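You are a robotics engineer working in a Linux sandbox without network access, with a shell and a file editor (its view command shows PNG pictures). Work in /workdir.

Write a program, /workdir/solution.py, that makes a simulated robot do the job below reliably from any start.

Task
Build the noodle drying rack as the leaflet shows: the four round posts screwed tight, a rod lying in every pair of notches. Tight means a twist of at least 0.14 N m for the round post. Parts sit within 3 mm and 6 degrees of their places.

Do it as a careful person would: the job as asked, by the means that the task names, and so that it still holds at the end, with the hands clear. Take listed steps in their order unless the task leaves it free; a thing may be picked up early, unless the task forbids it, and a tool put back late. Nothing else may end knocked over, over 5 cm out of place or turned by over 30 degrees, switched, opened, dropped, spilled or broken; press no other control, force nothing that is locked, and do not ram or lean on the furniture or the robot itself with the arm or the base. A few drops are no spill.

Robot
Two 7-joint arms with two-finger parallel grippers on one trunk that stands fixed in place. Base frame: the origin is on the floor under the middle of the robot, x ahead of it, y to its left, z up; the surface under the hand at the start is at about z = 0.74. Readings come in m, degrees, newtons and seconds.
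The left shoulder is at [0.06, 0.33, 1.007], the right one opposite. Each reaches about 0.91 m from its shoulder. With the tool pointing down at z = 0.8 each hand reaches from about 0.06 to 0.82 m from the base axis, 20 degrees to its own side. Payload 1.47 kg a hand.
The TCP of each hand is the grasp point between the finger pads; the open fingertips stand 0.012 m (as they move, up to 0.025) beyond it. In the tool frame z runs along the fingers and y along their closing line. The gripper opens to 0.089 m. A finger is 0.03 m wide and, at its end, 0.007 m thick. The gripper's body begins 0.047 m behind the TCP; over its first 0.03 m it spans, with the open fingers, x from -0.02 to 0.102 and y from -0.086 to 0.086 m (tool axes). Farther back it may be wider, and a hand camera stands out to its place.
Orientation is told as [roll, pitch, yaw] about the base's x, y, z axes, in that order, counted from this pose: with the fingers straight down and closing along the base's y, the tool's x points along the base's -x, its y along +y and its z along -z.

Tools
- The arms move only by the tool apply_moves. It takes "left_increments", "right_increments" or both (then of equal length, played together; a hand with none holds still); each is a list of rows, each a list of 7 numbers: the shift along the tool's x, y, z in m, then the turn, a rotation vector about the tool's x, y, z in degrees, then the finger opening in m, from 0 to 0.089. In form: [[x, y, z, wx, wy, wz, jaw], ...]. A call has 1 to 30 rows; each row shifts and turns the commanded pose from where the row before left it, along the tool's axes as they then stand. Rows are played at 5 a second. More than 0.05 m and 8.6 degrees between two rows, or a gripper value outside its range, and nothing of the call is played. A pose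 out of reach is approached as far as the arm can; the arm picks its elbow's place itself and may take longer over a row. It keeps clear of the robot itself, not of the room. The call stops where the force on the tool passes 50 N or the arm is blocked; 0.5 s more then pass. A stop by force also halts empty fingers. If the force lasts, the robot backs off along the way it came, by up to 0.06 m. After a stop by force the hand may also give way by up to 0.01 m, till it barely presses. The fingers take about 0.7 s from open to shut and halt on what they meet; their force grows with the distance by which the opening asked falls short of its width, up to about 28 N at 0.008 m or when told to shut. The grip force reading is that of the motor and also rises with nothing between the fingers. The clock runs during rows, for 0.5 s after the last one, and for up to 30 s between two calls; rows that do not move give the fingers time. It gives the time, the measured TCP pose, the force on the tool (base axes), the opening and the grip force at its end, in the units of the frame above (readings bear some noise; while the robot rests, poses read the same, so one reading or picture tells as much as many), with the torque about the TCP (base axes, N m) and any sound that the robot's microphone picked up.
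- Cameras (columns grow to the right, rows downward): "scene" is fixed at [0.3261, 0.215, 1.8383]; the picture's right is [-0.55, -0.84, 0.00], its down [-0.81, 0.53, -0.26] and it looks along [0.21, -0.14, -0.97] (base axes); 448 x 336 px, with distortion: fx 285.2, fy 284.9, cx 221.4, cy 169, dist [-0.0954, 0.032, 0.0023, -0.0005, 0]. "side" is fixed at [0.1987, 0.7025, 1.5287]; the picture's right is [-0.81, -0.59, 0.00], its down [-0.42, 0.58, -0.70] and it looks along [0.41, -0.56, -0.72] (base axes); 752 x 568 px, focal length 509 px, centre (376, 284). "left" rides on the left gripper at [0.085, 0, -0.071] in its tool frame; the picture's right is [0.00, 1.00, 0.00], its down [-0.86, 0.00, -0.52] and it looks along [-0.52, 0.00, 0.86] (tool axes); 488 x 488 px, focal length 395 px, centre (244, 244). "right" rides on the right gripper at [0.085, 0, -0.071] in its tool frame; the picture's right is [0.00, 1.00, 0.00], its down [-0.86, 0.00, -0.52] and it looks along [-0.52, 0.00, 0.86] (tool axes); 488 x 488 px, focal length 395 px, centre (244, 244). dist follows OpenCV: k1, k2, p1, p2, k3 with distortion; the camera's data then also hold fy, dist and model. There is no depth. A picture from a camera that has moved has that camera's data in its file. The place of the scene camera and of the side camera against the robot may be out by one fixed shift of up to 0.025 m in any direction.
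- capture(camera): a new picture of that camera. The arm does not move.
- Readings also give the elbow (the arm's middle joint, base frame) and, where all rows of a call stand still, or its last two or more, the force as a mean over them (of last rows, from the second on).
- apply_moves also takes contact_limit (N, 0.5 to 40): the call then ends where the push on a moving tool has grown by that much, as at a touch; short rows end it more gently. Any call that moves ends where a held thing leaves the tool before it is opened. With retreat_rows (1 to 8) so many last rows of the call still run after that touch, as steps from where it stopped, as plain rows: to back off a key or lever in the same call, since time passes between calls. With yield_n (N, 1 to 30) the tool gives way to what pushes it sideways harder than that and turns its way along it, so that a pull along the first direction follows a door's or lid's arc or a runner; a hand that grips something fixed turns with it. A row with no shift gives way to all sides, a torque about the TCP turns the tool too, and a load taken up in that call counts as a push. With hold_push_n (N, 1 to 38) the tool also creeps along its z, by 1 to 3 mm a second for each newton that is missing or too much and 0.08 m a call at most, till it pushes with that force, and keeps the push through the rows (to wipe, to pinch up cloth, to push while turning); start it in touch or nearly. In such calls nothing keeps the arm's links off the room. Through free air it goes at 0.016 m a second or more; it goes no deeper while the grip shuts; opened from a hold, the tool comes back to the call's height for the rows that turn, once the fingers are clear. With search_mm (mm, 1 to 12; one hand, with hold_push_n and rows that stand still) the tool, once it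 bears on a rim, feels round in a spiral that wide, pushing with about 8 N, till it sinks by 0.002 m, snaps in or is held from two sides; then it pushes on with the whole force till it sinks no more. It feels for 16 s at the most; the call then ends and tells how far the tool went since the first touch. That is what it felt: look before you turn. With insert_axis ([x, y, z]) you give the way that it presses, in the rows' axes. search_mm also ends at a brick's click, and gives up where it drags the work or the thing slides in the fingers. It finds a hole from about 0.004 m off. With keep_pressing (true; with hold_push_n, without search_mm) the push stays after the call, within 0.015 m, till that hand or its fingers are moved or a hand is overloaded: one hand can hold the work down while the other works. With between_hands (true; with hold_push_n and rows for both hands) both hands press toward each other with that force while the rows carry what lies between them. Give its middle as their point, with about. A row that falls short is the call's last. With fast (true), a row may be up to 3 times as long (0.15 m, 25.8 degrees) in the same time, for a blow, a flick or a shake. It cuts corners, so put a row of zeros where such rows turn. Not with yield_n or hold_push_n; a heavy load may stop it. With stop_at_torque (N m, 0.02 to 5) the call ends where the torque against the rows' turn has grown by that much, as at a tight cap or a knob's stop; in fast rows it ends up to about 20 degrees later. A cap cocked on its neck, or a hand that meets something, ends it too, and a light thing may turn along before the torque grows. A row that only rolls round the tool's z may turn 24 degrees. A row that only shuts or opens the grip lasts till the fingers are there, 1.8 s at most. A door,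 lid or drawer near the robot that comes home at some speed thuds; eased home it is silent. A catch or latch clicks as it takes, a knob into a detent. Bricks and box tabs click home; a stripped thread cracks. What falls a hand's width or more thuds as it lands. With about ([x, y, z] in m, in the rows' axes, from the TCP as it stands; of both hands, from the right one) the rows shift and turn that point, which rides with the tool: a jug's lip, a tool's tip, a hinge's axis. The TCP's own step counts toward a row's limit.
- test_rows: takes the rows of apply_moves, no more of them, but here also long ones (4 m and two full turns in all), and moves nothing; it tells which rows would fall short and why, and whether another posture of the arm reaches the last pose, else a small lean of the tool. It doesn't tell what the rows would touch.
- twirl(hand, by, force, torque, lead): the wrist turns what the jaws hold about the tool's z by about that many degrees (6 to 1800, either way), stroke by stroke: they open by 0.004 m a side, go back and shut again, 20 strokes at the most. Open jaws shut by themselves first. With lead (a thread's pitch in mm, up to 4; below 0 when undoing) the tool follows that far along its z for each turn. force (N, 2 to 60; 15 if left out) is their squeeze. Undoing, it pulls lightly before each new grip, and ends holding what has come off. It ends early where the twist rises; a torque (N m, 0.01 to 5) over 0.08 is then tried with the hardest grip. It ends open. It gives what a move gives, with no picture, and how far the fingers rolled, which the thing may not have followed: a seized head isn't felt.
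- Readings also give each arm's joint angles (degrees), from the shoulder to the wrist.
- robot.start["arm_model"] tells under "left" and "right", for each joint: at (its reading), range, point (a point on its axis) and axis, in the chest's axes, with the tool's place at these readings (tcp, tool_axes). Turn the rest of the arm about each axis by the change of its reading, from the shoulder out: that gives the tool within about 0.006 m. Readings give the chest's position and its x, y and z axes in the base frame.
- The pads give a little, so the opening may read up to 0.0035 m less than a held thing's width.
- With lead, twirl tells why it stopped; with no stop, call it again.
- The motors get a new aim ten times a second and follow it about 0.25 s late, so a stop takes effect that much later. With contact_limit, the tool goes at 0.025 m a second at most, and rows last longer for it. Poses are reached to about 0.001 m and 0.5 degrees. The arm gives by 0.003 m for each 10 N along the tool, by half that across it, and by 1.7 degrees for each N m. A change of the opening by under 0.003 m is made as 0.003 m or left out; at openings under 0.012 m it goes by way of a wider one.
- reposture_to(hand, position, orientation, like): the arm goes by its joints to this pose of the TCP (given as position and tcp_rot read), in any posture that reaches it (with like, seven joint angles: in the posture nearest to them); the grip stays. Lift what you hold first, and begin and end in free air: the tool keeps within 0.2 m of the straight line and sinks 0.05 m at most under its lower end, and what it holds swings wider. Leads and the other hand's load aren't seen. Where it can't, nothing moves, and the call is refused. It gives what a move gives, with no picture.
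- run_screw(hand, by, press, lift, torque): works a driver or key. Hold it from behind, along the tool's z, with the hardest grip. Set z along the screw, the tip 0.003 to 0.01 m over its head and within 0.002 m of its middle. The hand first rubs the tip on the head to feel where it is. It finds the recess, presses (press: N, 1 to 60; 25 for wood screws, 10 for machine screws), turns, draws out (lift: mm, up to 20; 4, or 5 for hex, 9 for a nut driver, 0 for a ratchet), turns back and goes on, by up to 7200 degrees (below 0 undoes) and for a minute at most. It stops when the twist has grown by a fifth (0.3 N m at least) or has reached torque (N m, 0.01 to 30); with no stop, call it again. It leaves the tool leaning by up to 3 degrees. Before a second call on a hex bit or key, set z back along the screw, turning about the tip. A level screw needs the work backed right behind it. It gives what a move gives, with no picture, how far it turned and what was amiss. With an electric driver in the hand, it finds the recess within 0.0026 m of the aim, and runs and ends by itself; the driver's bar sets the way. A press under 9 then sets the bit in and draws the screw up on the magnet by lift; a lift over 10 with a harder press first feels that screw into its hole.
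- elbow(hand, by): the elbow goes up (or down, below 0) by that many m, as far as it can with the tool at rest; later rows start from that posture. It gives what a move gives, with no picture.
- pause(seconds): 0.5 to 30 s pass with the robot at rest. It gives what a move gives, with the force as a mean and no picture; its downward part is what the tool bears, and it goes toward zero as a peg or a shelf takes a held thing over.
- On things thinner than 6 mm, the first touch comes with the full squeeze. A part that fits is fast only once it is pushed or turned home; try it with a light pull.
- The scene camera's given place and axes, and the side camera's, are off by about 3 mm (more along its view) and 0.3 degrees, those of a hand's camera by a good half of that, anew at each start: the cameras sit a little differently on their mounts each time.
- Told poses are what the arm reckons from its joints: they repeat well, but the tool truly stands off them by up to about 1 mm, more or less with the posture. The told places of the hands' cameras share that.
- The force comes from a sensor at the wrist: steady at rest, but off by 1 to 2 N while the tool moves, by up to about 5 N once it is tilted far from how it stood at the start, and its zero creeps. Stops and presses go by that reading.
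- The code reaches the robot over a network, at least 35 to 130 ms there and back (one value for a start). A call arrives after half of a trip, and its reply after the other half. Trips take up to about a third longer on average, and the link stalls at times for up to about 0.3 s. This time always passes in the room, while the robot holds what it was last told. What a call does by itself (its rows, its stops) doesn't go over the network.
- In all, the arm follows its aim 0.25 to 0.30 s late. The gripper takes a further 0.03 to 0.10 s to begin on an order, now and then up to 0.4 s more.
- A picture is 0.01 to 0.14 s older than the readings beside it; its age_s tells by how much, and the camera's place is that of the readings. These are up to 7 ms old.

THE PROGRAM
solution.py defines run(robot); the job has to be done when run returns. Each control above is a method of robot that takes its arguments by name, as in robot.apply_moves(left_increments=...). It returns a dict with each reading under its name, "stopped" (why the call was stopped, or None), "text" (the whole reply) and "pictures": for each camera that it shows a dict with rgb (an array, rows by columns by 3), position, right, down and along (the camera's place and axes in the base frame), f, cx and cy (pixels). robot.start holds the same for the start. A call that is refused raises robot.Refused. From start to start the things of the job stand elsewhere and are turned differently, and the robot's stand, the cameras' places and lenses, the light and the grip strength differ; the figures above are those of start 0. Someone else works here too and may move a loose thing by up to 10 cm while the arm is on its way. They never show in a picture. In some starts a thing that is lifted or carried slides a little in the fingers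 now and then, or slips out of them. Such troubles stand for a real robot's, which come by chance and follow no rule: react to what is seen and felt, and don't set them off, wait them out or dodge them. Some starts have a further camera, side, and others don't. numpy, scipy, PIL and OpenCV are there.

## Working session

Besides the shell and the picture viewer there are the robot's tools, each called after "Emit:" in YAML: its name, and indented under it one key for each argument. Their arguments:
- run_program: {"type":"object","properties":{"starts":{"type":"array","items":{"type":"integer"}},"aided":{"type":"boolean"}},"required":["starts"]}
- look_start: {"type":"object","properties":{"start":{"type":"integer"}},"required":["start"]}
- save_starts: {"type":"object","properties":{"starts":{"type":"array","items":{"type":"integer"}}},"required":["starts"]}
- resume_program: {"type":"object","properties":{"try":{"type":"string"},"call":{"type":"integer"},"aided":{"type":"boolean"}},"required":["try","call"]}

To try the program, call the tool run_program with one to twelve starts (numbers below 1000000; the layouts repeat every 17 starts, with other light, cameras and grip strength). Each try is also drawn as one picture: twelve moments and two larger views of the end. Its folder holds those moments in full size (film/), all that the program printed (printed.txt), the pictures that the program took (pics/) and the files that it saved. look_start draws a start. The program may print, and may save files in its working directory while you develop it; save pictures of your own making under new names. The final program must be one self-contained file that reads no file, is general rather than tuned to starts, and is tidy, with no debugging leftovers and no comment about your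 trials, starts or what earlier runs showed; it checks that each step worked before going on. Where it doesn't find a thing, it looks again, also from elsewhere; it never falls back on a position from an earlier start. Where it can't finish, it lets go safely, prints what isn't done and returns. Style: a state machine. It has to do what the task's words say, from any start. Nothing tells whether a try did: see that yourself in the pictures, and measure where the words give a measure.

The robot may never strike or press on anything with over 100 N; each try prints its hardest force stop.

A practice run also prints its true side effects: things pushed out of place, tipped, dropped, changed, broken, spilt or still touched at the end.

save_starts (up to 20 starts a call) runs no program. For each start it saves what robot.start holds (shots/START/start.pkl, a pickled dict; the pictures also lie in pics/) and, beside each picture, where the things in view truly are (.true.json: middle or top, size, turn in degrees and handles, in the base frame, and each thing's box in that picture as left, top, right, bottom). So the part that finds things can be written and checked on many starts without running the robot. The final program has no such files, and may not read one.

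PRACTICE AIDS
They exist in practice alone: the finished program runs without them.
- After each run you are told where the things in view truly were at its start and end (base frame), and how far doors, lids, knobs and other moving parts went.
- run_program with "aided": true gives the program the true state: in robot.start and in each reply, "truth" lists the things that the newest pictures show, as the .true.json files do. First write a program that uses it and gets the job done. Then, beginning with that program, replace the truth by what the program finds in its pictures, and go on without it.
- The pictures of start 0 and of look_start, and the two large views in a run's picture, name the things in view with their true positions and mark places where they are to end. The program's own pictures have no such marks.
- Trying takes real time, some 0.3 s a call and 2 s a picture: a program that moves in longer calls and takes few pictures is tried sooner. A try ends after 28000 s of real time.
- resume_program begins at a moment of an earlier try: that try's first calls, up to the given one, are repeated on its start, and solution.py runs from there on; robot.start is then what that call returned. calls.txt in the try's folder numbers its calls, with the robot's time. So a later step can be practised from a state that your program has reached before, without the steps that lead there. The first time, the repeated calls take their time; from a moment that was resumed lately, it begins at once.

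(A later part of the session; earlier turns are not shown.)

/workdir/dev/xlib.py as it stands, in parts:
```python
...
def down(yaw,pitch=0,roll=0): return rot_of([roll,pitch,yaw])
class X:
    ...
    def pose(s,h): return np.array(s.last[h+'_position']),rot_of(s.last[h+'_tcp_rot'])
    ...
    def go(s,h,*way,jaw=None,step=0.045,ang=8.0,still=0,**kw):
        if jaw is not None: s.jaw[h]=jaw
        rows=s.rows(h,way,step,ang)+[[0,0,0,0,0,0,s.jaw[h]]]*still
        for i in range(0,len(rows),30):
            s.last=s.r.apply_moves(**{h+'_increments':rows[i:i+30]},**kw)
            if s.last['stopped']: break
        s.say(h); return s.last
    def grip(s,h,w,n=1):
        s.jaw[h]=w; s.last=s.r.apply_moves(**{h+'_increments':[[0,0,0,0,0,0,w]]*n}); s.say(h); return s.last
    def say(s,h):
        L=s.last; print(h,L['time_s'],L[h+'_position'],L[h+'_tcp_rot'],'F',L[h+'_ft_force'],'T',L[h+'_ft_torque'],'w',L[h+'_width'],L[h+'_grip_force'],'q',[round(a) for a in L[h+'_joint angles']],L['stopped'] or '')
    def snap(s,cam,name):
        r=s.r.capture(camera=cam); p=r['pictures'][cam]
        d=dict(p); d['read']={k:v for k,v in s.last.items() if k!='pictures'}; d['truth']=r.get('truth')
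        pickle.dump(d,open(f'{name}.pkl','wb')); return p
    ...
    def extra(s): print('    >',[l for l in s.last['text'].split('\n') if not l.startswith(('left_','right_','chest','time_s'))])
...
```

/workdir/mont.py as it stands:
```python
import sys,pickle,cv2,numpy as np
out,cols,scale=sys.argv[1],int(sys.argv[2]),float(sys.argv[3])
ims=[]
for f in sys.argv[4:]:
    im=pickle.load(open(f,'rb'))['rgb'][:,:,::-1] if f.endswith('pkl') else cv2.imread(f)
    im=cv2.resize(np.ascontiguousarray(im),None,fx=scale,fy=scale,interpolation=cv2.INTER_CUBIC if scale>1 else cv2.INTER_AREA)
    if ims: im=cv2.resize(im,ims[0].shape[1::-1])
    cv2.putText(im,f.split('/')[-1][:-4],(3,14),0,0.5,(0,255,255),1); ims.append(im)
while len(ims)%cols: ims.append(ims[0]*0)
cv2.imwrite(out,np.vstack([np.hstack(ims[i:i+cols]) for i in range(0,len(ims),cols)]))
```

View /workdir/v/a.png

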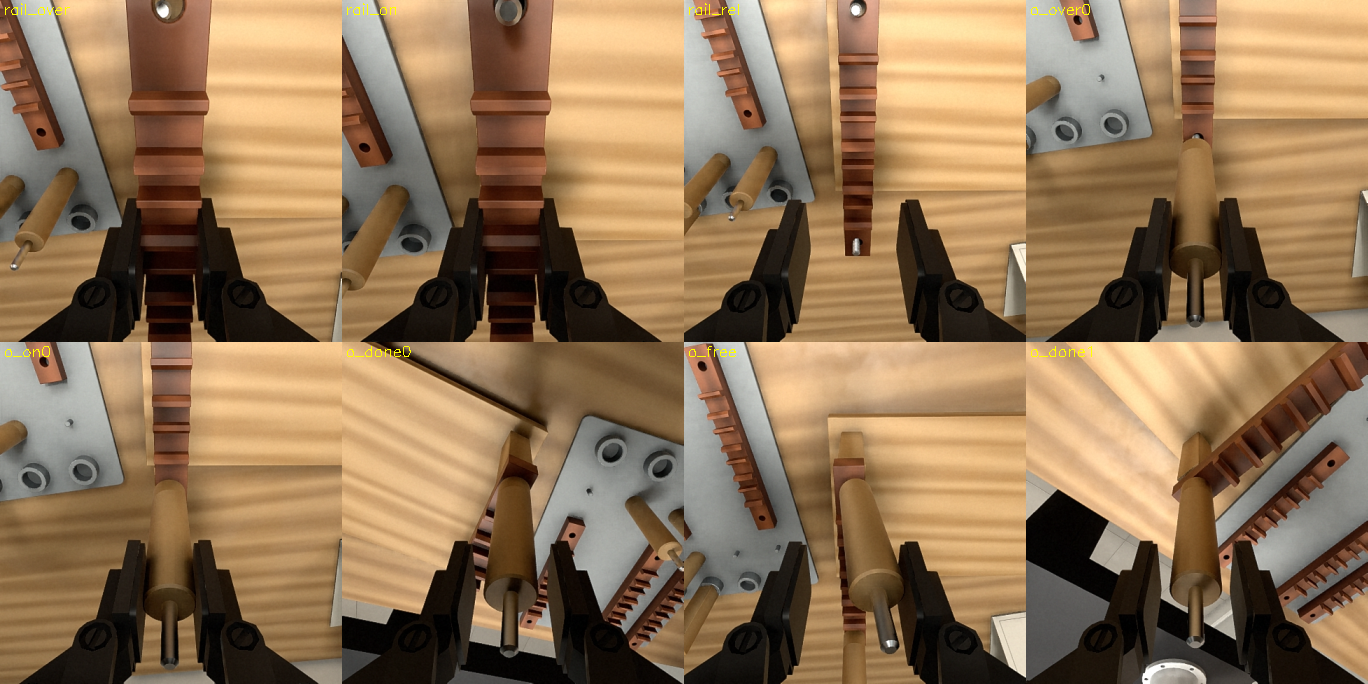

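```bash
cd /workdir; cat > dev/e4.py <<'E'
def run(robot):
    x=X(robot); x.say=lambda h:None
    log=open('log.txt','w')
    def P(*a): print(*a,file=log,flush=True)
    x.go('left',([0.40,0.45,1.0],down(0,0)))
    x.go('right',([0.40,-0.3,1.0],down(0,0)))
    robot.capture(camera='scene')
    x.grip('right',0.04)
    def T(): return x.last['truth']
    prev={}
    def moved(tag):
        nonlocal prev
        cur={i:t for i,t in enumerate(T())}
        for i,t in cur.items():
            if i in prev and (np.linalg.norm(np.subtract(t['centre'],prev[i]['centre']))>0.006): P('   MOVED',tag,x.last['time_s'],t['name'],prev[i]['centre'],prev[i]['yaw'],'->',t['centre'],t['yaw'],t['tilt'])
        prev=cur
    moved('0'); P(len(T()))
    names=[t['name'] for t in T()]
    idx=lambda n:[i for i,a in enumerate(names) if a==n]
    order=idx('square post')+idx('notched rail')[:2]+idx('drying rod')[:4]+idx('square post')+idx('notched rail')[2:]+idx('drying rod')[3:]
    for k,i in enumerate(order):
        t=T()[i]; n=t['name']; h='left' if 'rod' in n else 'right'
        w=0.024 if 'rod' in n else 0.04
        ok=True
        for rep in range(2):
            t=T()[i]; c=np.array(t['centre'])
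            yaw=(t['yaw']+(0 if 'rod' in n else 90)+90)%180-90
            if (t['tilt']>3 and 'rod' not in n) or abs(yaw)>25 or c[0]>0.66 or c[2]<0.745: ok=False;break
            z=0.86 if 'post' in n else c[2]+0.017
            p,_=x.pose(h)
            x.go(h,([p[0],p[1],max(p[2],0.95)],None),([*c[:2],0.95],down(yaw)),([*c[:2],z+0.05],down(yaw)),jaw=w); moved(f'approach {k}')
            if np.linalg.norm(np.array(T()[i]['centre'])-c)<0.002: break
        if not ok: P(k,n,'skip',t['centre'],t['yaw'],t['tilt']); continue
        x.go(h,([*c[:2],z],down(yaw)),step=0.02); moved('descend')
        x.grip(h,0.0)
        def rel():
            t=T()[i]; return np.round((np.array(t['centre'])-x.pose(h)[0])*1000),t['yaw'],t['tilt']
        r0=rel(); t0=x.last['time_s']
        s=1 if h=='right' else -1
        res=[]
        for q in ([*c[:2],z+0.16],[c[0]-0.02,c[1]+s*0.25,z+0.16],[*c[:2],z+0.16],[*c[:2],z+0.03]):
            r=x.go(h,(q,down(yaw)))
            if r['stopped']: P('   STOP',r['time_s']-t0,r['stopped'][:70],r[h+'_position'],[l for l in r['text'].split('\n') if 'sound' in l or 'hear' in l]); break
            res.append(rel())
        P(k,n,r0,'' if all(np.abs(a[0]-r0[0]).max()<1.5 for a in res) else ('SLIDE',res))
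        if not r['stopped']:
            x.go(h,([*c[:2],z-0.003],down(yaw)),contact_limit=3)
        else: x.last=robot.pause(seconds=3); P('   lands',T()[i])
        x.grip(h,w); prev={}; moved('')
        p,_=x.pose(h); x.go(h,([p[0],p[1],0.97],None)); moved('leave')
        if abs(p[1])<0.2: x.go(h,([0.45,-0.3*s,0.97],None))
E
cat dev/xlib.py dev/e4.py > solution.py
```

```text
(no output)
```

Emit:
run_program:
  starts: [0,13,30,34,47,51,64,68]
  aided: true

```text
start 0: the program ran to its end; ended at 344 s after 207 calls; force stops 0; side effects: none; picture: runs/006_start0/film.png
truly, at the start (base frame, m): noodle rack base middle [0.558, 0.048, 0.753], turned -99.0 degrees; square post middle [0.643, -0.19, 0.817], turned -90.0 degrees; square post middle [0.643, -0.25, 0.817], turned -90.0 degrees; square post middle [0.643, -0.31, 0.817], turned -90.0 degrees; square post middle [0.643, -0.37, 0.817], turned -90.0 degrees; notched rail middle [0.448, -0.19, 0.76], turned -90.0 degrees; notched rail middle [0.448, -0.25, 0.76], turned -90.0 degrees; notched rail middle [0.448, -0.31, 0.76], turned -90.0 degrees; notched rail middle [0.448, -0.37, 0.76], turned -90.0 degrees; drying rod middle [0.505, 0.472, 0.762], turned 0.0 degrees; drying rod middle [0.505, 0.44, 0.762], turned 0.0 degrees; drying rod middle [0.505, 0.408, 0.762], turned 0.0 degrees; drying rod middle [0.505, 0.376, 0.762], turned 0.0 degrees; drying rod middle [0.505, 0.344, 0.762], turned 0.0 degrees; drying rod middle [0.505, 0.312, 0.762], turned 0.0 degrees; drying rod middle [0.505, 0.28, 0.762], turned 0.0 degrees
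truly, at the end (base frame, m): noodle rack base middle [0.558, 0.048, 0.753], turned -99.0 degrees; square post middle [0.643, -0.19, 0.817], turned -90.0 degrees; square post middle [0.643, -0.25, 0.817], turned -90.0 degrees; square post middle [0.644, -0.311, 0.817], turned -90.0 degrees; square post middle [0.644, -0.371, 0.817], turned -90.0 degrees; notched rail middle [0.449, -0.191, 0.76], turned -90.0 degrees; notched rail middle [0.448, -0.25, 0.76], turned -90.0 degrees; notched rail middle [0.448, -0.31, 0.76], turned -90.0 degrees; notched rail middle [0.448, -0.37, 0.76], turned -90.0 degrees; drying rod middle [0.504, 0.474, 0.762], turned 0.0 degrees; drying rod middle [0.505, 0.441, 0.762], turned 0.0 degrees; drying rod middle [0.505, 0.41, 0.762], turned 0.0 degrees; drying rod middle [0.505, 0.377, 0.762], turned 0.0 degrees; drying rod middle [0.505, 0.344, 0.762], turned 0.0 degrees; drying rod middle [0.506, 0.312, 0.762], turned 0.0 degrees; drying rod middle [0.505, 0.28, 0.762], turned 0.0 degrees

start 13: the program ran to its end; ended at 332 s after 208 calls; force stops 0; side effects: none; picture: runs/006_start13/film.png
truly, at the start (base frame, m): noodle rack base middle [0.519, 0.071, 0.753], turned -91.0 degrees; square post middle [0.643, -0.14, 0.817], turned -90.0 degrees; square post middle [0.643, -0.2, 0.817], turned -90.0 degrees; square post middle [0.643, -0.26, 0.817], turned -90.0 degrees; square post middle [0.643, -0.32, 0.817], turned -90.0 degrees; notched rail middle [0.448, -0.14, 0.76], turned -90.0 degrees; notched rail middle [0.448, -0.2, 0.76], turned -90.0 degrees; notched rail middle [0.448, -0.26, 0.76], turned -90.0 degrees; notched rail middle [0.448, -0.32, 0.76], turned -90.0 degrees; drying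 rod middle [0.497, 0.527, 0.762], turned -1.0 degrees; drying rod middle [0.497, 0.495, 0.762], turned -1.0 degrees; drying rod middle [0.497, 0.463, 0.762], turned -1.0 degrees; drying rod middle [0.497, 0.431, 0.762], turned -1.0 degrees; drying rod middle [0.496, 0.399, 0.762], turned -1.0 degrees; drying rod middle [0.496, 0.367, 0.762], turned -1.0 degrees; drying rod middle [0.496, 0.335, 0.762], turned -1.0 degrees
truly, at the end (base frame, m): noodle rack base middle [0.519, 0.071, 0.753], turned -91.0 degrees; square post middle [0.643, -0.139, 0.817], turned -90.0 degrees; square post middle [0.644, -0.201, 0.817], turned -90.0 degrees; square post middle [0.643, -0.26, 0.817], turned -90.0 degrees; square post middle [0.644, -0.318, 0.817], turned -90.0 degrees; notched rail middle [0.447, -0.14, 0.76], turned -90.0 degrees; notched rail middle [0.448, -0.2, 0.76], turned -90.0 degrees; notched rail middle [0.448, -0.259, 0.76], turned -90.0 degrees; notched rail middle [0.449, -0.32, 0.76], turned -90.0 degrees; drying rod middle [0.499, 0.528, 0.762], turned -1.0 degrees; drying rod middle [0.497, 0.495, 0.762], turned -1.0 degrees; drying rod middle [0.497, 0.463, 0.762], turned -1.0 degrees; drying rod middle [0.497, 0.429, 0.762], turned -1.0 degrees; drying rod middle [0.495, 0.399, 0.762], turned -1.0 degrees; drying rod middle [0.495, 0.366, 0.762], turned -1.0 degrees; drying rod middle [0.496, 0.333, 0.762], turned -1.0 degrees

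start 30: the program ran to its end; ended at 333 s after 205 calls; force stops 0; side effects: none; picture: runs/006_start30/film.png
truly, at the start (base frame, m): noodle rack base middle [0.519, 0.071, 0.753], turned -91.0 degrees; square post middle [0.643, -0.14, 0.817], turned -90.0 degrees; square post middle [0.643, -0.2, 0.817], turned -90.0 degrees; square post middle [0.643, -0.26, 0.817], turned -90.0 degrees; square post middle [0.643, -0.32, 0.817], turned -90.0 degrees; notched rail middle [0.448, -0.14, 0.76], turned -90.0 degrees; notched rail middle [0.448, -0.2, 0.76], turned -90.0 degrees; notched rail middle [0.448, -0.26, 0.76], turned -90.0 degrees; notched rail middle [0.448, -0.32, 0.76], turned -90.0 degrees; drying rod middle [0.497, 0.527, 0.762], turned -1.0 degrees; drying rod middle [0.497, 0.495, 0.762], turned -1.0 degrees; drying rod middle [0.497, 0.463, 0.762], turned -1.0 degrees; drying rod middle [0.497, 0.431, 0.762], turned -1.0 degrees; drying rod middle [0.496, 0.399, 0.762], turned -1.0 degrees; drying rod middle [0.496, 0.367, 0.762], turned -1.0 degrees; drying rod middle [0.496, 0.335, 0.762], turned -1.0 degrees
truly, at the end (base frame, m): noodle rack base middle [0.519, 0.071, 0.753], turned -91.0 degrees; square post middle [0.645, -0.065, 0.758], turned 88.0 degrees; square post middle [0.642, -0.134, 0.788], turned -92.0 degrees; square post middle [0.641, -0.197, 0.791], turned -91.0 degrees; square post middle [0.615, -0.253, 0.763], turned -172.0 degrees; notched rail middle [0.448, -0.14, 0.76], turned -90.0 degrees; notched rail middle [0.448, -0.201, 0.76], turned -90.0 degrees; notched rail middle [0.447, -0.26, 0.76], turned -90.0 degrees; notched rail middle [0.448, -0.32, 0.76], turned -90.0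 degrees; drying rod middle [0.498, 0.528, 0.762], turned -1.0 degrees; drying rod middle [0.498, 0.496, 0.762], turned -1.0 degrees; drying rod middle [0.498, 0.464, 0.762], turned -1.0 degrees; drying rod middle [0.498, 0.431, 0.762], turned -1.0 degrees; drying rod middle [0.496, 0.4, 0.762], turned -1.0 degrees; drying rod middle [0.495, 0.368, 0.762], turned -1.0 degrees; drying rod middle [0.496, 0.335, 0.762], turned -1.0 degrees

start 34: the program ran to its end; ended at 330 s after 207 calls; force stops 0; side effects: none; picture: runs/006_start34/film.png
truly, at the start (base frame, m): noodle rack base middle [0.558, 0.048, 0.753], turned -99.0 degrees; square post middle [0.643, -0.19, 0.817], turned -90.0 degrees; square post middle [0.643, -0.25, 0.817], turned -90.0 degrees; square post middle [0.643, -0.31, 0.817], turned -90.0 degrees; square post middle [0.643, -0.37, 0.817], turned -90.0 degrees; notched rail middle [0.448, -0.19, 0.76], turned -90.0 degrees; notched rail middle [0.448, -0.25, 0.76], turned -90.0 degrees; notched rail middle [0.448, -0.31, 0.76], turned -90.0 degrees; notched rail middle [0.448, -0.37, 0.76], turned -90.0 degrees; drying rod middle [0.505, 0.472, 0.762], turned 0.0 degrees; drying rod middle [0.505, 0.44, 0.762], turned 0.0 degrees; drying rod middle [0.505, 0.408, 0.762], turned 0.0 degrees; drying rod middle [0.505, 0.376, 0.762], turned 0.0 degrees; drying rod middle [0.505, 0.344, 0.762], turned 0.0 degrees; drying rod middle [0.505, 0.312, 0.762], turned 0.0 degrees; drying rod middle [0.505, 0.28, 0.762], turned 0.0 degrees
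truly, at the end (base frame, m): noodle rack base middle [0.558, 0.048, 0.753], turned -99.0 degrees; square post middle [0.643, -0.189, 0.817], turned -90.0 degrees; square post middle [0.644, -0.249, 0.817], turned -90.0 degrees; square post middle [0.643, -0.309, 0.817], turned -90.0 degrees; square post middle [0.643, -0.369, 0.817], turned -90.0 degrees; notched rail middle [0.448, -0.189, 0.76], turned -90.0 degrees; notched rail middle [0.448, -0.249, 0.76], turned -90.0 degrees; notched rail middle [0.448, -0.309, 0.76], turned -90.0 degrees; notched rail middle [0.448, -0.369, 0.76], turned -90.0 degrees; drying rod middle [0.506, 0.473, 0.762], turned 0.0 degrees; drying rod middle [0.504, 0.44, 0.762], turned 0.0 degrees; drying rod middle [0.504, 0.408, 0.762], turned 0.0 degrees; drying rod middle [0.505, 0.376, 0.762], turned 0.0 degrees; drying rod middle [0.505, 0.344, 0.762], turned 0.0 degrees; drying rod middle [0.504, 0.312, 0.762], turned 0.0 degrees; drying rod middle [0.506, 0.279, 0.762], turned 0.0 degrees

start 47: the program ran to its end; ended at 319 s after 209 calls; force stops 0; side effects: none; picture: runs/006_start47/film.png
truly, at the start (base frame, m): noodle rack base middle [0.519, 0.071, 0.753], turned -91.0 degrees; square post middle [0.643, -0.14, 0.817], turned -90.0 degrees; square post middle [0.643, -0.2, 0.817], turned -90.0 degrees; square post middle [0.643, -0.26, 0.817], turned -90.0 degrees; square post middle [0.643, -0.32, 0.817], turned -90.0 degrees; notched rail middle [0.448, -0.14, 0.76], turned -90.0 degrees; notched rail middle [0.448, -0.2, 0.76], turned -90.0 degrees; notched rail middle [0.448, -0.26, 0.76], turned -90.0 degrees; notched rail middle [0.448, -0.32, 0.76], turned -90.0 degrees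; drying rod middle [0.497, 0.527, 0.762], turned -1.0 degrees; drying rod middle [0.497, 0.495, 0.762], turned -1.0 degrees; drying rod middle [0.497, 0.463, 0.762], turned -1.0 degrees; drying rod middle [0.497, 0.431, 0.762], turned -1.0 degrees; drying rod middle [0.496, 0.399, 0.762], turned -1.0 degrees; drying rod middle [0.496, 0.367, 0.762], turned -1.0 degrees; drying rod middle [0.496, 0.335, 0.762], turned -1.0 degrees
truly, at the end (base frame, m): noodle rack base middle [0.519, 0.071, 0.753], turned -91.0 degrees; square post middle [0.643, -0.139, 0.817], turned -90.0 degrees; square post middle [0.644, -0.199, 0.817], turned -90.0 degrees; square post middle [0.644, -0.26, 0.817], turned -90.0 degrees; square post middle [0.643, -0.319, 0.817], turned -90.0 degrees; notched rail middle [0.447, -0.141, 0.76], turned -90.0 degrees; notched rail middle [0.448, -0.201, 0.76], turned -90.0 degrees; notched rail middle [0.448, -0.26, 0.76], turned -90.0 degrees; notched rail middle [0.448, -0.32, 0.76], turned -90.0 degrees; drying rod middle [0.499, 0.528, 0.762], turned -1.0 degrees; drying rod middle [0.496, 0.495, 0.762], turned -1.0 degrees; drying rod middle [0.498, 0.463, 0.762], turned -1.0 degrees; drying rod middle [0.498, 0.431, 0.762], turned -1.0 degrees; drying rod middle [0.497, 0.397, 0.762], turned -1.0 degrees; drying rod middle [0.496, 0.367, 0.762], turned -1.0 degrees; drying rod middle [0.495, 0.334, 0.762], turned -1.0 degrees

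start 51: the program ran to its end; ended at 330 s after 207 calls; force stops 0; side effects: none; picture: runs/006_start51/film.png
truly, at the start (base frame, m): noodle rack base middle [0.558, 0.048, 0.753], turned -99.0 degrees; square post middle [0.643, -0.19, 0.817], turned -90.0 degrees; square post middle [0.643, -0.25, 0.817], turned -90.0 degrees; square post middle [0.643, -0.31, 0.817], turned -90.0 degrees; square post middle [0.643, -0.37, 0.817], turned -90.0 degrees; notched rail middle [0.448, -0.19, 0.76], turned -90.0 degrees; notched rail middle [0.448, -0.25, 0.76], turned -90.0 degrees; notched rail middle [0.448, -0.31, 0.76], turned -90.0 degrees; notched rail middle [0.448, -0.37, 0.76], turned -90.0 degrees; drying rod middle [0.505, 0.472, 0.762], turned 0.0 degrees; drying rod middle [0.505, 0.44, 0.762], turned 0.0 degrees; drying rod middle [0.505, 0.408, 0.762], turned 0.0 degrees; drying rod middle [0.505, 0.376, 0.762], turned 0.0 degrees; drying rod middle [0.505, 0.344, 0.762], turned 0.0 degrees; drying rod middle [0.505, 0.312, 0.762], turned 0.0 degrees; drying rod middle [0.505, 0.28, 0.762], turned 0.0 degrees
truly, at the end (base frame, m): noodle rack base middle [0.558, 0.048, 0.753], turned -99.0 degrees; square post middle [0.644, -0.189, 0.817], turned -90.0 degrees; square post middle [0.644, -0.25, 0.817], turned -90.0 degrees; square post middle [0.643, -0.308, 0.817], turned -90.0 degrees; square post middle [0.644, -0.37, 0.817], turned -89.0 degrees; notched rail middle [0.447, -0.19, 0.76], turned -90.0 degrees; notched rail middle [0.448, -0.251, 0.76], turned -90.0 degrees; notched rail middle [0.448, -0.31, 0.76], turned -90.0 degrees; notched rail middle [0.448, -0.369, 0.76], turned -90.0 degrees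; drying rod middle [0.505, 0.473, 0.762], turned 0.0 degrees; drying rod middle [0.505, 0.44, 0.762], turned 0.0 degrees; drying rod middle [0.504, 0.409, 0.762], turned 0.0 degrees; drying rod middle [0.505, 0.376, 0.762], turned 0.0 degrees; drying rod middle [0.507, 0.344, 0.762], turned 0.0 degrees; drying rod middle [0.504, 0.313, 0.762], turned 0.0 degrees; drying rod middle [0.505, 0.279, 0.762], turned 0.0 degrees

start 64: the program ran to its end; ended at 340 s after 208 calls; force stops 0; side effects: none; picture: runs/006_start64/film.png
truly, at the start (base frame, m): noodle rack base middle [0.519, 0.071, 0.753], turned -91.0 degrees; square post middle [0.643, -0.14, 0.817], turned -90.0 degrees; square post middle [0.643, -0.2, 0.817], turned -90.0 degrees; square post middle [0.643, -0.26, 0.817], turned -90.0 degrees; square post middle [0.643, -0.32, 0.817], turned -90.0 degrees; notched rail middle [0.448, -0.14, 0.76], turned -90.0 degrees; notched rail middle [0.448, -0.2, 0.76], turned -90.0 degrees; notched rail middle [0.448, -0.26, 0.76], turned -90.0 degrees; notched rail middle [0.448, -0.32, 0.76], turned -90.0 degrees; drying rod middle [0.498, 0.526, 0.762], turned -1.0 degrees; drying rod middle [0.497, 0.494, 0.762], turned -1.0 degrees; drying rod middle [0.497, 0.462, 0.762], turned -1.0 degrees; drying rod middle [0.497, 0.43, 0.762], turned -1.0 degrees; drying rod middle [0.496, 0.398, 0.762], turned -1.0 degrees; drying rod middle [0.496, 0.367, 0.762], turned -1.0 degrees; drying rod middle [0.496, 0.335, 0.762], turned -1.0 degrees
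truly, at the end (base frame, m): noodle rack base middle [0.519, 0.071, 0.753], turned -91.0 degrees; square post middle [0.643, -0.14, 0.817], turned -90.0 degrees; square post middle [0.644, -0.2, 0.817], turned -90.0 degrees; square post middle [0.643, -0.261, 0.817], turned -90.0 degrees; square post middle [0.643, -0.319, 0.817], turned -90.0 degrees; notched rail middle [0.447, -0.14, 0.76], turned -90.0 degrees; notched rail middle [0.449, -0.2, 0.76], turned -90.0 degrees; notched rail middle [0.447, -0.26, 0.76], turned -90.0 degrees; notched rail middle [0.449, -0.32, 0.76], turned -90.0 degrees; drying rod middle [0.497, 0.526, 0.762], turned -1.0 degrees; drying rod middle [0.498, 0.494, 0.762], turned -1.0 degrees; drying rod middle [0.498, 0.462, 0.762], turned -1.0 degrees; drying rod middle [0.496, 0.43, 0.762], turned -1.0 degrees; drying rod middle [0.497, 0.397, 0.762], turned -1.0 degrees; drying rod middle [0.496, 0.366, 0.762], turned -1.0 degrees; drying rod middle [0.495, 0.333, 0.762], turned -1.0 degrees

start 68: the program ran to its end; ended at 338 s after 207 calls; force stops 0; side effects: none; picture: runs/006_start68/film.png
truly, at the start (base frame, m): noodle rack base middle [0.558, 0.048, 0.753], turned -99.0 degrees; square post middle [0.643, -0.19, 0.817], turned -90.0 degrees; square post middle [0.643, -0.25, 0.817], turned -90.0 degrees; square post middle [0.643, -0.31, 0.817], turned -90.0 degrees; square post middle [0.643, -0.37, 0.817], turned -90.0 degrees; notched rail middle [0.448, -0.19, 0.76], turned -90.0 degrees; notched rail middle [0.448, -0.25, 0.76], turned -90.0 degrees; notched rail middle [0.448, -0.31, 0.76], turned -90.0 degrees; notched rail middle [0.448, -0.37, 0.76], turned -90.0 degrees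; drying rod middle [0.505, 0.472, 0.762], turned 0.0 degrees; drying rod middle [0.505, 0.44, 0.762], turned 0.0 degrees; drying rod middle [0.505, 0.408, 0.762], turned 0.0 degrees; drying rod middle [0.505, 0.376, 0.762], turned 0.0 degrees; drying rod middle [0.505, 0.344, 0.762], turned 0.0 degrees; drying rod middle [0.505, 0.312, 0.762], turned 0.0 degrees; drying rod middle [0.505, 0.28, 0.762], turned 0.0 degrees
truly, at the end (base frame, m): noodle rack base middle [0.558, 0.048, 0.753], turned -99.0 degrees; square post middle [0.643, -0.19, 0.817], turned -90.0 degrees; square post middle [0.643, -0.251, 0.817], turned -90.0 degrees; square post middle [0.643, -0.309, 0.817], turned -90.0 degrees; square post middle [0.642, -0.371, 0.817], turned -90.0 degrees; notched rail middle [0.445, -0.192, 0.76], turned -90.0 degrees; notched rail middle [0.447, -0.25, 0.76], turned -90.0 degrees; notched rail middle [0.448, -0.31, 0.76], turned -90.0 degrees; notched rail middle [0.448, -0.37, 0.76], turned -90.0 degrees; drying rod middle [0.505, 0.472, 0.762], turned 0.0 degrees; drying rod middle [0.506, 0.441, 0.762], turned 0.0 degrees; drying rod middle [0.505, 0.409, 0.762], turned 0.0 degrees; drying rod middle [0.505, 0.377, 0.762], turned 0.0 degrees; drying rod middle [0.505, 0.345, 0.762], turned 0.0 degrees; drying rod middle [0.505, 0.311, 0.762], turned 0.0 degrees; drying rod middle [0.505, 0.279, 0.762], turned 0.0 degrees
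```

```bash
cd /workdir; for s in 0 13 30 34 47 51 64 68; do echo "== $s"; grep -A0 "MOVED\|STOP\|SLIDE\|lands\|skip" runs/006_start$s/log.txt | sed 's/array//g; s/  */ /g' | cut -c1-260; done
```

```text
== 0
5 notched rail (([ -1., -1., -17.]), -90.0, 0) ('SLIDE', [(([ -1., -0., -17.]), -90.0, 0), (([ -0., 0., -16.]), -90.0, 0), (([ -1., -0., -20.]), -90.0, 0), (([ -1., -1., -20.]), -90.0, 0)])
--
12 square post (([ -0., -1., -44.]), -90.0, 0) ('SLIDE', [(([ 0., -0., -46.]), -90.0, 0), (([ 0., -0., -46.]), -90.0, 0), (([ 0., -0., -47.]), -90.0, 0), (([ -0., -0., -46.]), -90.0, 0)])
--
15 notched rail (([ -0., -0., -16.]), -90.0, 0) ('SLIDE', [(([ -0., -1., -19.]), -90.0, 0), (([ -1., 0., -19.]), -90.0, 0), (([ -0., -0., -19.]), -90.0, 0), (([ -1., 0., -19.]), -90.0, 0)])
== 13
== 30
9 drying rod (([ 0., 1., -16.]), -1.0, 0) ('SLIDE', [(([ 0., 1., -16.]), -1.0, 0), (([ 0., 0., -16.]), -1.0, 0), (([ -0., 1., -18.]), -1.0, 0), (([ -1., 0., -19.]), -1.0, 0)])
--
 STOP 1.5 stopped in row 4 (right hand): the held thing left the tool; the comma [0.6426, -0.3201, 1.0195] []
--
 lands {'name': 'square post', 'centre': [0.615, -0.253, 0.763], 'size': [0.022, 0.022, 0.137], 'yaw': -172.0, 'tilt': 96, 'foot_top_z': [0.745, 0.781]}
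== 34
3 square post (([ 0., 1., -43.]), -90.0, 0) ('SLIDE', [(([ 1., 1., -43.]), -90.0, 1), (([ 0., 0., -42.]), -90.0, 1), (([ 1., 1., -46.]), -90.0, 0), (([ 0., 0., -46.]), -90.0, 0)])
--
12 square post (([ -0., 1., -43.]), -90.0, 0) ('SLIDE', [(([ -0., 1., -43.]), -90.0, 1), (([ 0., 1., -46.]), -90.0, 1), (([ 1., 1., -46.]), -90.0, 1), (([ 0., 1., -45.]), -90.0, 0)])
--
14 notched rail (([ 0., 1., -16.]), -90.0, 0) ('SLIDE', [(([ -1., 0., -17.]), -90.0, 0), (([ -1., 0., -17.]), -90.0, 0), (([ -1., 1., -18.]), -90.0, 0), (([ -0., 1., -17.]), -90.0, 0)])
15 notched rail (([ -1., 1., -16.]), -90.0, 0) ('SLIDE', [(([ -1., 1., -19.]), -90.0, 0), (([ -1., 1., -20.]), -90.0, 0), (([ -1., 0., -20.]), -90.0, 0), (([ -1., 1., -19.]), -90.0, 0)])
== 47
== 51
== 64
== 68
4 notched rail (([ -3., -2., -20.]), -90.0, 0) ('SLIDE', [(([ -3., -2., -176.]), -90.0, 0), (([ 16., -250., -177.]), -90.0, 0), (([ -3., -4., -178.]), -90.0, 0), (([ -3., -1., -47.]), -90.0, 0)])
```

```bash
cd /workdir; sed 's/array//g; s/  */ /g' runs/006_start68/log.txt | head -8 | cut -c1-100; sed -n 37,50p runs/006_start68/calls.txt; sed 's/array//g; s/  */ /g' runs/006_start30/log.txt | sed -n 11,20p | cut -c1-140; ls runs/006_start30/film; python3 -c "
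import cv2
im=cv2.imread('runs/006_start30/film.png'); print(im.shape)"
```

```text
16
0 square post (([ 0., -0., -43.]), -90.0, 0) 
1 square post (([ 0., 0., -43.]), -90.0, 0) 
2 square post (([ 0., 0., -44.]), -90.0, 0) 
3 square post (([ -0., -0., -43.]), -90.0, 0) 
4 notched rail (([ -3., -2., -20.]), -90.0, 0) ('SLIDE', [(([ -3., -2., -176.]), -90.0, 0), (([ 16.,
5 notched rail (([ 0., -0., -15.]), -90.0, 0) 
6 drying rod (([ -1., 1., -17.]), 0.0, 0) 
37 60.0 s apply_moves
38 61.2 s apply_moves
39 62.6 s apply_moves
40 65.2 s apply_moves
41 67.1 s apply_moves
42 69.1 s apply_moves
43 71.3 s apply_moves
44 72.3 s apply_moves
45 73.6 s apply_moves
46 76.2 s apply_moves
47 77.5 s apply_moves
48 79.6 s apply_moves
49 81.8 s apply_moves
50 84.5 s apply_moves
9 drying rod (([ 0., 1., -16.]), -1.0, 0) ('SLIDE', [(([ 0., 1., -16.]), -1.0, 0), (([ 0., 0., -16.]), -1.0, 0), (([ -0., 1., -18.]), -1.0, 
10 square post (([ 0., 0., -44.]), -90.0, 1) 
11 square post (([ 0., -0., -43.]), -90.0, 0) 
12 square post (([ 1., -0., -43.]), -90.0, 0) 
 STOP 1.5 stopped in row 4 (right hand): the held thing left the tool; the comma [0.6426, -0.3201, 1.0195] []
13 square post (([ -0., 1., -43.]), -90.0, 1) 
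 lands {'name': 'square post', 'centre': [0.615, -0.253, 0.763], 'size': [0.022, 0.022, 0.137], 'yaw': -172.0, 'tilt': 96, 'foot_top_z': [0.
14 notched rail (([ -0., 0., -16.]), -90.0, 0) 
15 notched rail (([ -0., -0., -16.]), -90.0, 0) 
16 drying rod (([ 1., 0., -16.]), -1.0, 0) 
00_0s.png
01_21s.png
02_37s.png
03_61s.png
04_79s.png
05_102s.png
06_123s.png
07_156s.png
08_186s.png
09_231s.png
10_275s.png
11_333s.png
(1000, 1280, 3)
```

```bash
cd /workdir; python3 -c "
import cv2,numpy as np
a=cv2.imread('runs/006_start30/film.png'); b=cv2.imread('runs/006_start68/film/04_79s.png'); print(b.shape)
a=a[520:]; b=cv2.resize(b,(int(b.shape[1]*a.shape[0]/b.shape[0]),a.shape[0]))
cv2.imwrite('v/a.png',np.hstack([a,b]))"
```

```text
[ WARN:0@0.044] global loadsave.cpp:275 findDecoder imread_('runs/006_start68/film/04_79s.png'): can't open/read file: check file path/integrity
Traceback (most recent call last):
  File "<string>", line 3, in <module>
    a=cv2.imread('runs/006_start30/film.png'); b=cv2.imread('runs/006_start68/film/04_79s.png'); print(b.shape)
                                                                                                       ^^^^^^^
AttributeError: 'NoneType' object has no attribute 'shape'
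```

View /workdir/v/a.png

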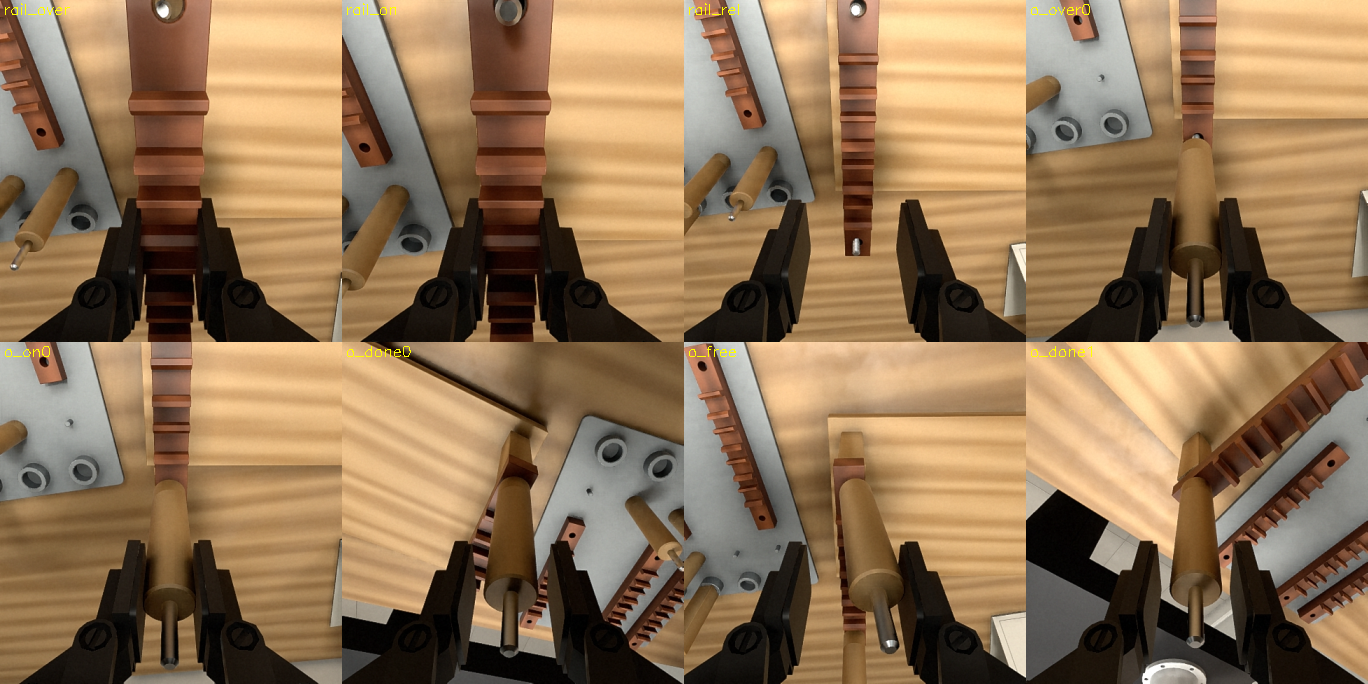

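```bash
cd /workdir; rm -f v/a.png; python3 -c "
import cv2,numpy as np
a=cv2.imread('runs/006_start30/film.png'); cv2.imwrite('v/b.png',a[520:])"; ls runs/006_start68/film
```

```text
00_0s.png
01_21s.png
02_37s.png
03_60s.png
04_84s.png
05_102s.png
06_130s.png
07_154s.png
08_194s.png
09_240s.png
10_281s.png
11_338s.png
```

View /workdir/v/b.png

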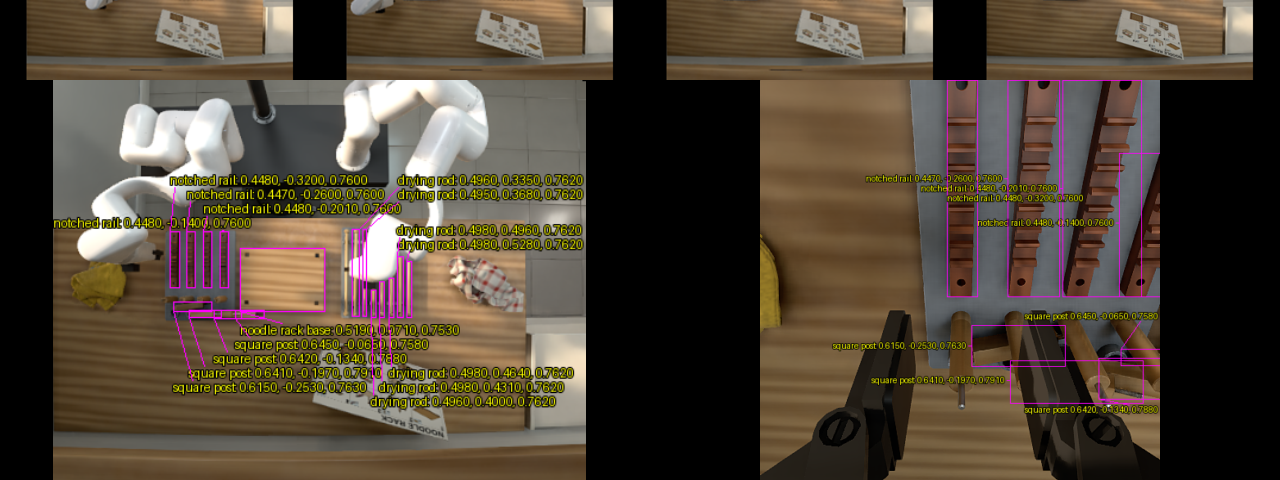

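```bash
cd /workdir; cat > dev/e5.py <<'E'
def run(robot):
    x=X(robot); x.jaw['right']=0.04; x.say('right')
    print([t for t in robot.start['truth'] if 'rail' in t['name']][0]['centre'])
    x.snap('right','a')
    x.go('right',([0.448,-0.19,0.777],down(0)),step=0.02); x.snap('right','b')
    print([t['centre'] for t in x.last['truth'] if 'rail' in t['name']])
    x.grip('right',0.0); x.snap('right','c'); x.extra()
    print([t['centre'] for t in x.last['truth'] if 'rail' in t['name']])
E
cat dev/xlib.py dev/e5.py > solution.py
```

```text
(no output)
```

Emit:
resume_program:
  try: "006_start68"
  call: 48
  aided: true

```text
start 68: the program ran to its end; ended at 87 s after 5 calls; force stops 0; side effects: noodle rail0 is still touched; picture: runs/007_start68/film.png
truly, at the start (base frame, m): noodle rack base middle [0.558, 0.048, 0.753], turned -99.0 degrees; square post middle [0.643, -0.19, 0.817], turned -90.0 degrees; square post middle [0.643, -0.25, 0.817], turned -90.0 degrees; square post middle [0.643, -0.31, 0.817], turned -90.0 degrees; square post middle [0.643, -0.37, 0.817], turned -90.0 degrees; notched rail middle [0.448, -0.19, 0.76], turned -90.0 degrees; notched rail middle [0.448, -0.25, 0.76], turned -90.0 degrees; notched rail middle [0.448, -0.31, 0.76], turned -90.0 degrees; notched rail middle [0.448, -0.37, 0.76], turned -90.0 degrees; drying rod middle [0.505, 0.472, 0.762], turned 0.0 degrees; drying rod middle [0.505, 0.44, 0.762], turned 0.0 degrees; drying rod middle [0.505, 0.408, 0.762], turned 0.0 degrees; drying rod middle [0.505, 0.376, 0.762], turned 0.0 degrees; drying rod middle [0.505, 0.344, 0.762], turned 0.0 degrees; drying rod middle [0.505, 0.312, 0.762], turned 0.0 degrees; drying rod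 middle [0.505, 0.28, 0.762], turned 0.0 degrees
truly, at the end (base frame, m): noodle rack base middle [0.558, 0.048, 0.753], turned -99.0 degrees; square post middle [0.644, -0.19, 0.817], turned -90.0 degrees; square post middle [0.643, -0.251, 0.817], turned -90.0 degrees; square post middle [0.643, -0.309, 0.817], turned -90.0 degrees; square post middle [0.644, -0.37, 0.817], turned -90.0 degrees; notched rail middle [0.446, -0.193, 0.76], turned -90.0 degrees; notched rail middle [0.448, -0.25, 0.76], turned -90.0 degrees; notched rail middle [0.448, -0.31, 0.76], turned -90.0 degrees; notched rail middle [0.448, -0.37, 0.76], turned -90.0 degrees; drying rod middle [0.505, 0.472, 0.762], turned 0.0 degrees; drying rod middle [0.505, 0.44, 0.762], turned 0.0 degrees; drying rod middle [0.505, 0.408, 0.762], turned 0.0 degrees; drying rod middle [0.505, 0.376, 0.762], turned 0.0 degrees; drying rod middle [0.505, 0.344, 0.762], turned 0.0 degrees; drying rod middle [0.505, 0.312, 0.762], turned 0.0 degrees; drying rod middle [0.505, 0.28, 0.762], turned 0.0 degrees
right 79.6 [0.4477, -0.1891, 0.7796] [0.3, -0.3, 0.3] F [0.3, -0.5, 2.2] T [0.01, 0.0, 0.0] w 0.0269 14.6 q [118, -71, -93, 134, -78, 74, -110] stopped in row 1 (right hand): the held thing left the tool; the commanded pose is now the measured one
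[0.445, -0.191, 0.76]
right 81.2 [0.4482, -0.1895, 0.7783] [0.1, 0.2, -0.1] F [-0.6, 0.2, 3.4] T [-0.01, -0.02, 0.0] w 0.0433 0.4 q [118, -71, -93, 134, -78, 74, -110] 
[[0.445, -0.192, 0.76], [0.448, -0.25, 0.76], [0.448, -0.31, 0.76], [0.448, -0.37, 0.76]]
right 86.9 [0.4488, -0.1896, 0.779] [-0.1, 0.0, -0.2] F [-1.2, -1.2, 6.3] T [0.01, 0.01, -0.01] w 0.0275 14.7 q [118, -70, -93, 134, -78, 74, -110] 
    > ["right joints allow a turn about the tool's z of: [320.0, -60.0]"]
[[0.446, -0.193, 0.76], [0.448, -0.25, 0.76], [0.448, -0.31, 0.76], [0.448, -0.37, 0.76]]
```

```bash
cd /workdir; R=runs/007_start68; python3 mont.py v/a.png 3 0.8 $R/{a,b,c}.pkl
```

```text
(no output)
```

View /workdir/v/a.png

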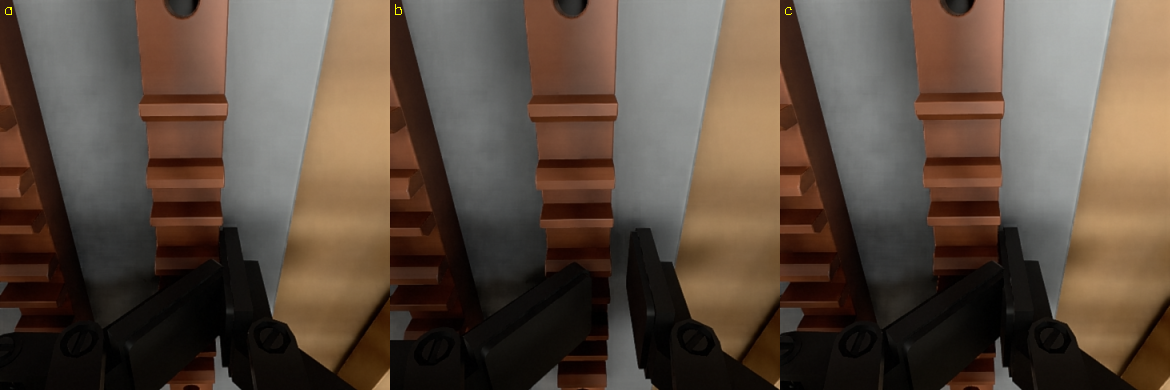

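```bash
cd /workdir; cat > dev/e5.py <<'E'
def run(robot):
    x=X(robot); x.jaw['right']=0.04; x.say('right')
    x.snap('right','a')
    x.go('right',([0.448,-0.19,0.777],down(0)),step=0.02); x.snap('right','b')
    x.grip('right',0.0); x.snap('right','c'); x.extra()
E
cat dev/xlib.py dev/e5.py > solution.py; sed -n 44,49p runs/006_start68/calls.txt; ls runs/006_start68
```

```text
44 72.3 s apply_moves
45 73.6 s apply_moves
46 76.2 s apply_moves
47 77.5 s apply_moves
48 79.6 s apply_moves
49 81.8 s apply_moves
calls.txt
film
film.png
log.txt
pics
printed.txt
solution.py
```

Emit:
resume_program:
  try: "006_start68"
  call: 46

```text
start 68: the program ran to its end; ended at 80 s after 5 calls; force stops 0; side effects: noodle rail0 is still touched; picture: runs/008_start68/film.png
truly, at the start (base frame, m): noodle rack base middle [0.558, 0.048, 0.753], turned -99.0 degrees; square post middle [0.643, -0.19, 0.817], turned -90.0 degrees; square post middle [0.643, -0.25, 0.817], turned -90.0 degrees; square post middle [0.643, -0.31, 0.817], turned -90.0 degrees; square post middle [0.643, -0.37, 0.817], turned -90.0 degrees; notched rail middle [0.448, -0.19, 0.76], turned -90.0 degrees; notched rail middle [0.448, -0.25, 0.76], turned -90.0 degrees; notched rail middle [0.448, -0.31, 0.76], turned -90.0 degrees; notched rail middle [0.448, -0.37, 0.76], turned -90.0 degrees; drying rod middle [0.505, 0.472, 0.762], turned 0.0 degrees; drying rod middle [0.505, 0.44, 0.762], turned 0.0 degrees; drying rod middle [0.505, 0.408, 0.762], turned 0.0 degrees; drying rod middle [0.505, 0.376, 0.762], turned 0.0 degrees; drying rod middle [0.505, 0.344, 0.762], turned 0.0 degrees; drying rod middle [0.505, 0.312, 0.762], turned 0.0 degrees; drying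 rod middle [0.505, 0.28, 0.762], turned 0.0 degrees
truly, at the end (base frame, m): noodle rack base middle [0.558, 0.048, 0.753], turned -99.0 degrees; square post middle [0.644, -0.19, 0.817], turned -90.0 degrees; square post middle [0.643, -0.251, 0.817], turned -90.0 degrees; square post middle [0.643, -0.309, 0.817], turned -90.0 degrees; square post middle [0.644, -0.37, 0.817], turned -90.0 degrees; notched rail middle [0.445, -0.192, 0.76], turned -90.0 degrees; notched rail middle [0.448, -0.25, 0.76], turned -90.0 degrees; notched rail middle [0.448, -0.31, 0.76], turned -90.0 degrees; notched rail middle [0.448, -0.37, 0.76], turned -90.0 degrees; drying rod middle [0.505, 0.472, 0.762], turned 0.0 degrees; drying rod middle [0.505, 0.44, 0.762], turned 0.0 degrees; drying rod middle [0.505, 0.408, 0.762], turned 0.0 degrees; drying rod middle [0.505, 0.376, 0.762], turned 0.0 degrees; drying rod middle [0.505, 0.344, 0.762], turned 0.0 degrees; drying rod middle [0.505, 0.312, 0.762], turned 0.0 degrees; drying rod middle [0.505, 0.28, 0.762], turned 0.0 degrees
right 76.2 [0.4483, -0.1899, 0.8262] [-0.3, -0.1, -0.1] F [-0.3, -0.1, 0.3] T [0.01, -0.03, 0.0] w 0.0399 0.1 q [116, -69, -86, 133, -72, 79, -111] 
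right 77.6 [0.4505, -0.1934, 0.7871] [-0.8, -0.2, -0.3] F [2.1, 0.1, 11.3] T [-0.12, 0.28, -0.01] w 0.0443 2.4 q [118, -69, -92, 134, -76, 75, -110] 
right 79.4 [0.4476, -0.1888, 0.7796] [0.2, -0.4, 0.0] F [0.2, -0.4, 1.9] T [0.02, 0.01, -0.01] w 0.0273 14.2 q [118, -70, -93, 134, -78, 74, -110] stopped in row 1 (right hand): the held thing left the tool; the commanded pose is now the measured one
    > ["right joints allow a turn about the tool's z of: [320.0, -60.0]", 'stopped in row 1 (right hand): the held thing left the tool; the commanded pose is now the measured one']
```

```bash
cd /workdir; R=runs/008_start68; python3 mont.py v/a.png 3 0.8 $R/{a,b,c}.pkl
```

```text
(no output)
```

View /workdir/v/a.png

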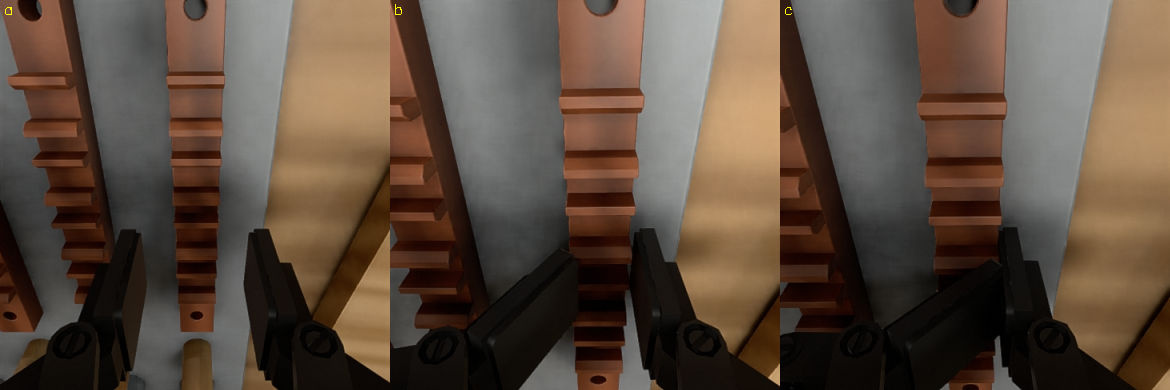

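```bash
cd /workdir; ls runs/008_start68/film; cat > dev/e5.py <<'E'
def run(robot):
    x=X(robot); x.jaw['right']=0.04; x.say('right')
    for i in range(3):
        x.last=robot.apply_moves(right_increments=[[0,0,0.0164,0,0,0,0.04]]); x.say('right')
        x.snap('right','abc'[i]); print([t['centre'] for t in x.last['truth'] if 'rail' in t['name']])
E
cat dev/xlib.py dev/e5.py > solution.py
```

```text
00_0s.png
01_5s.png
02_17s.png
03_24s.png
04_31s.png
05_37s.png
06_49s.png
07_55s.png
08_60s.png
09_65s.png
10_78s.png
11_80s.png
```

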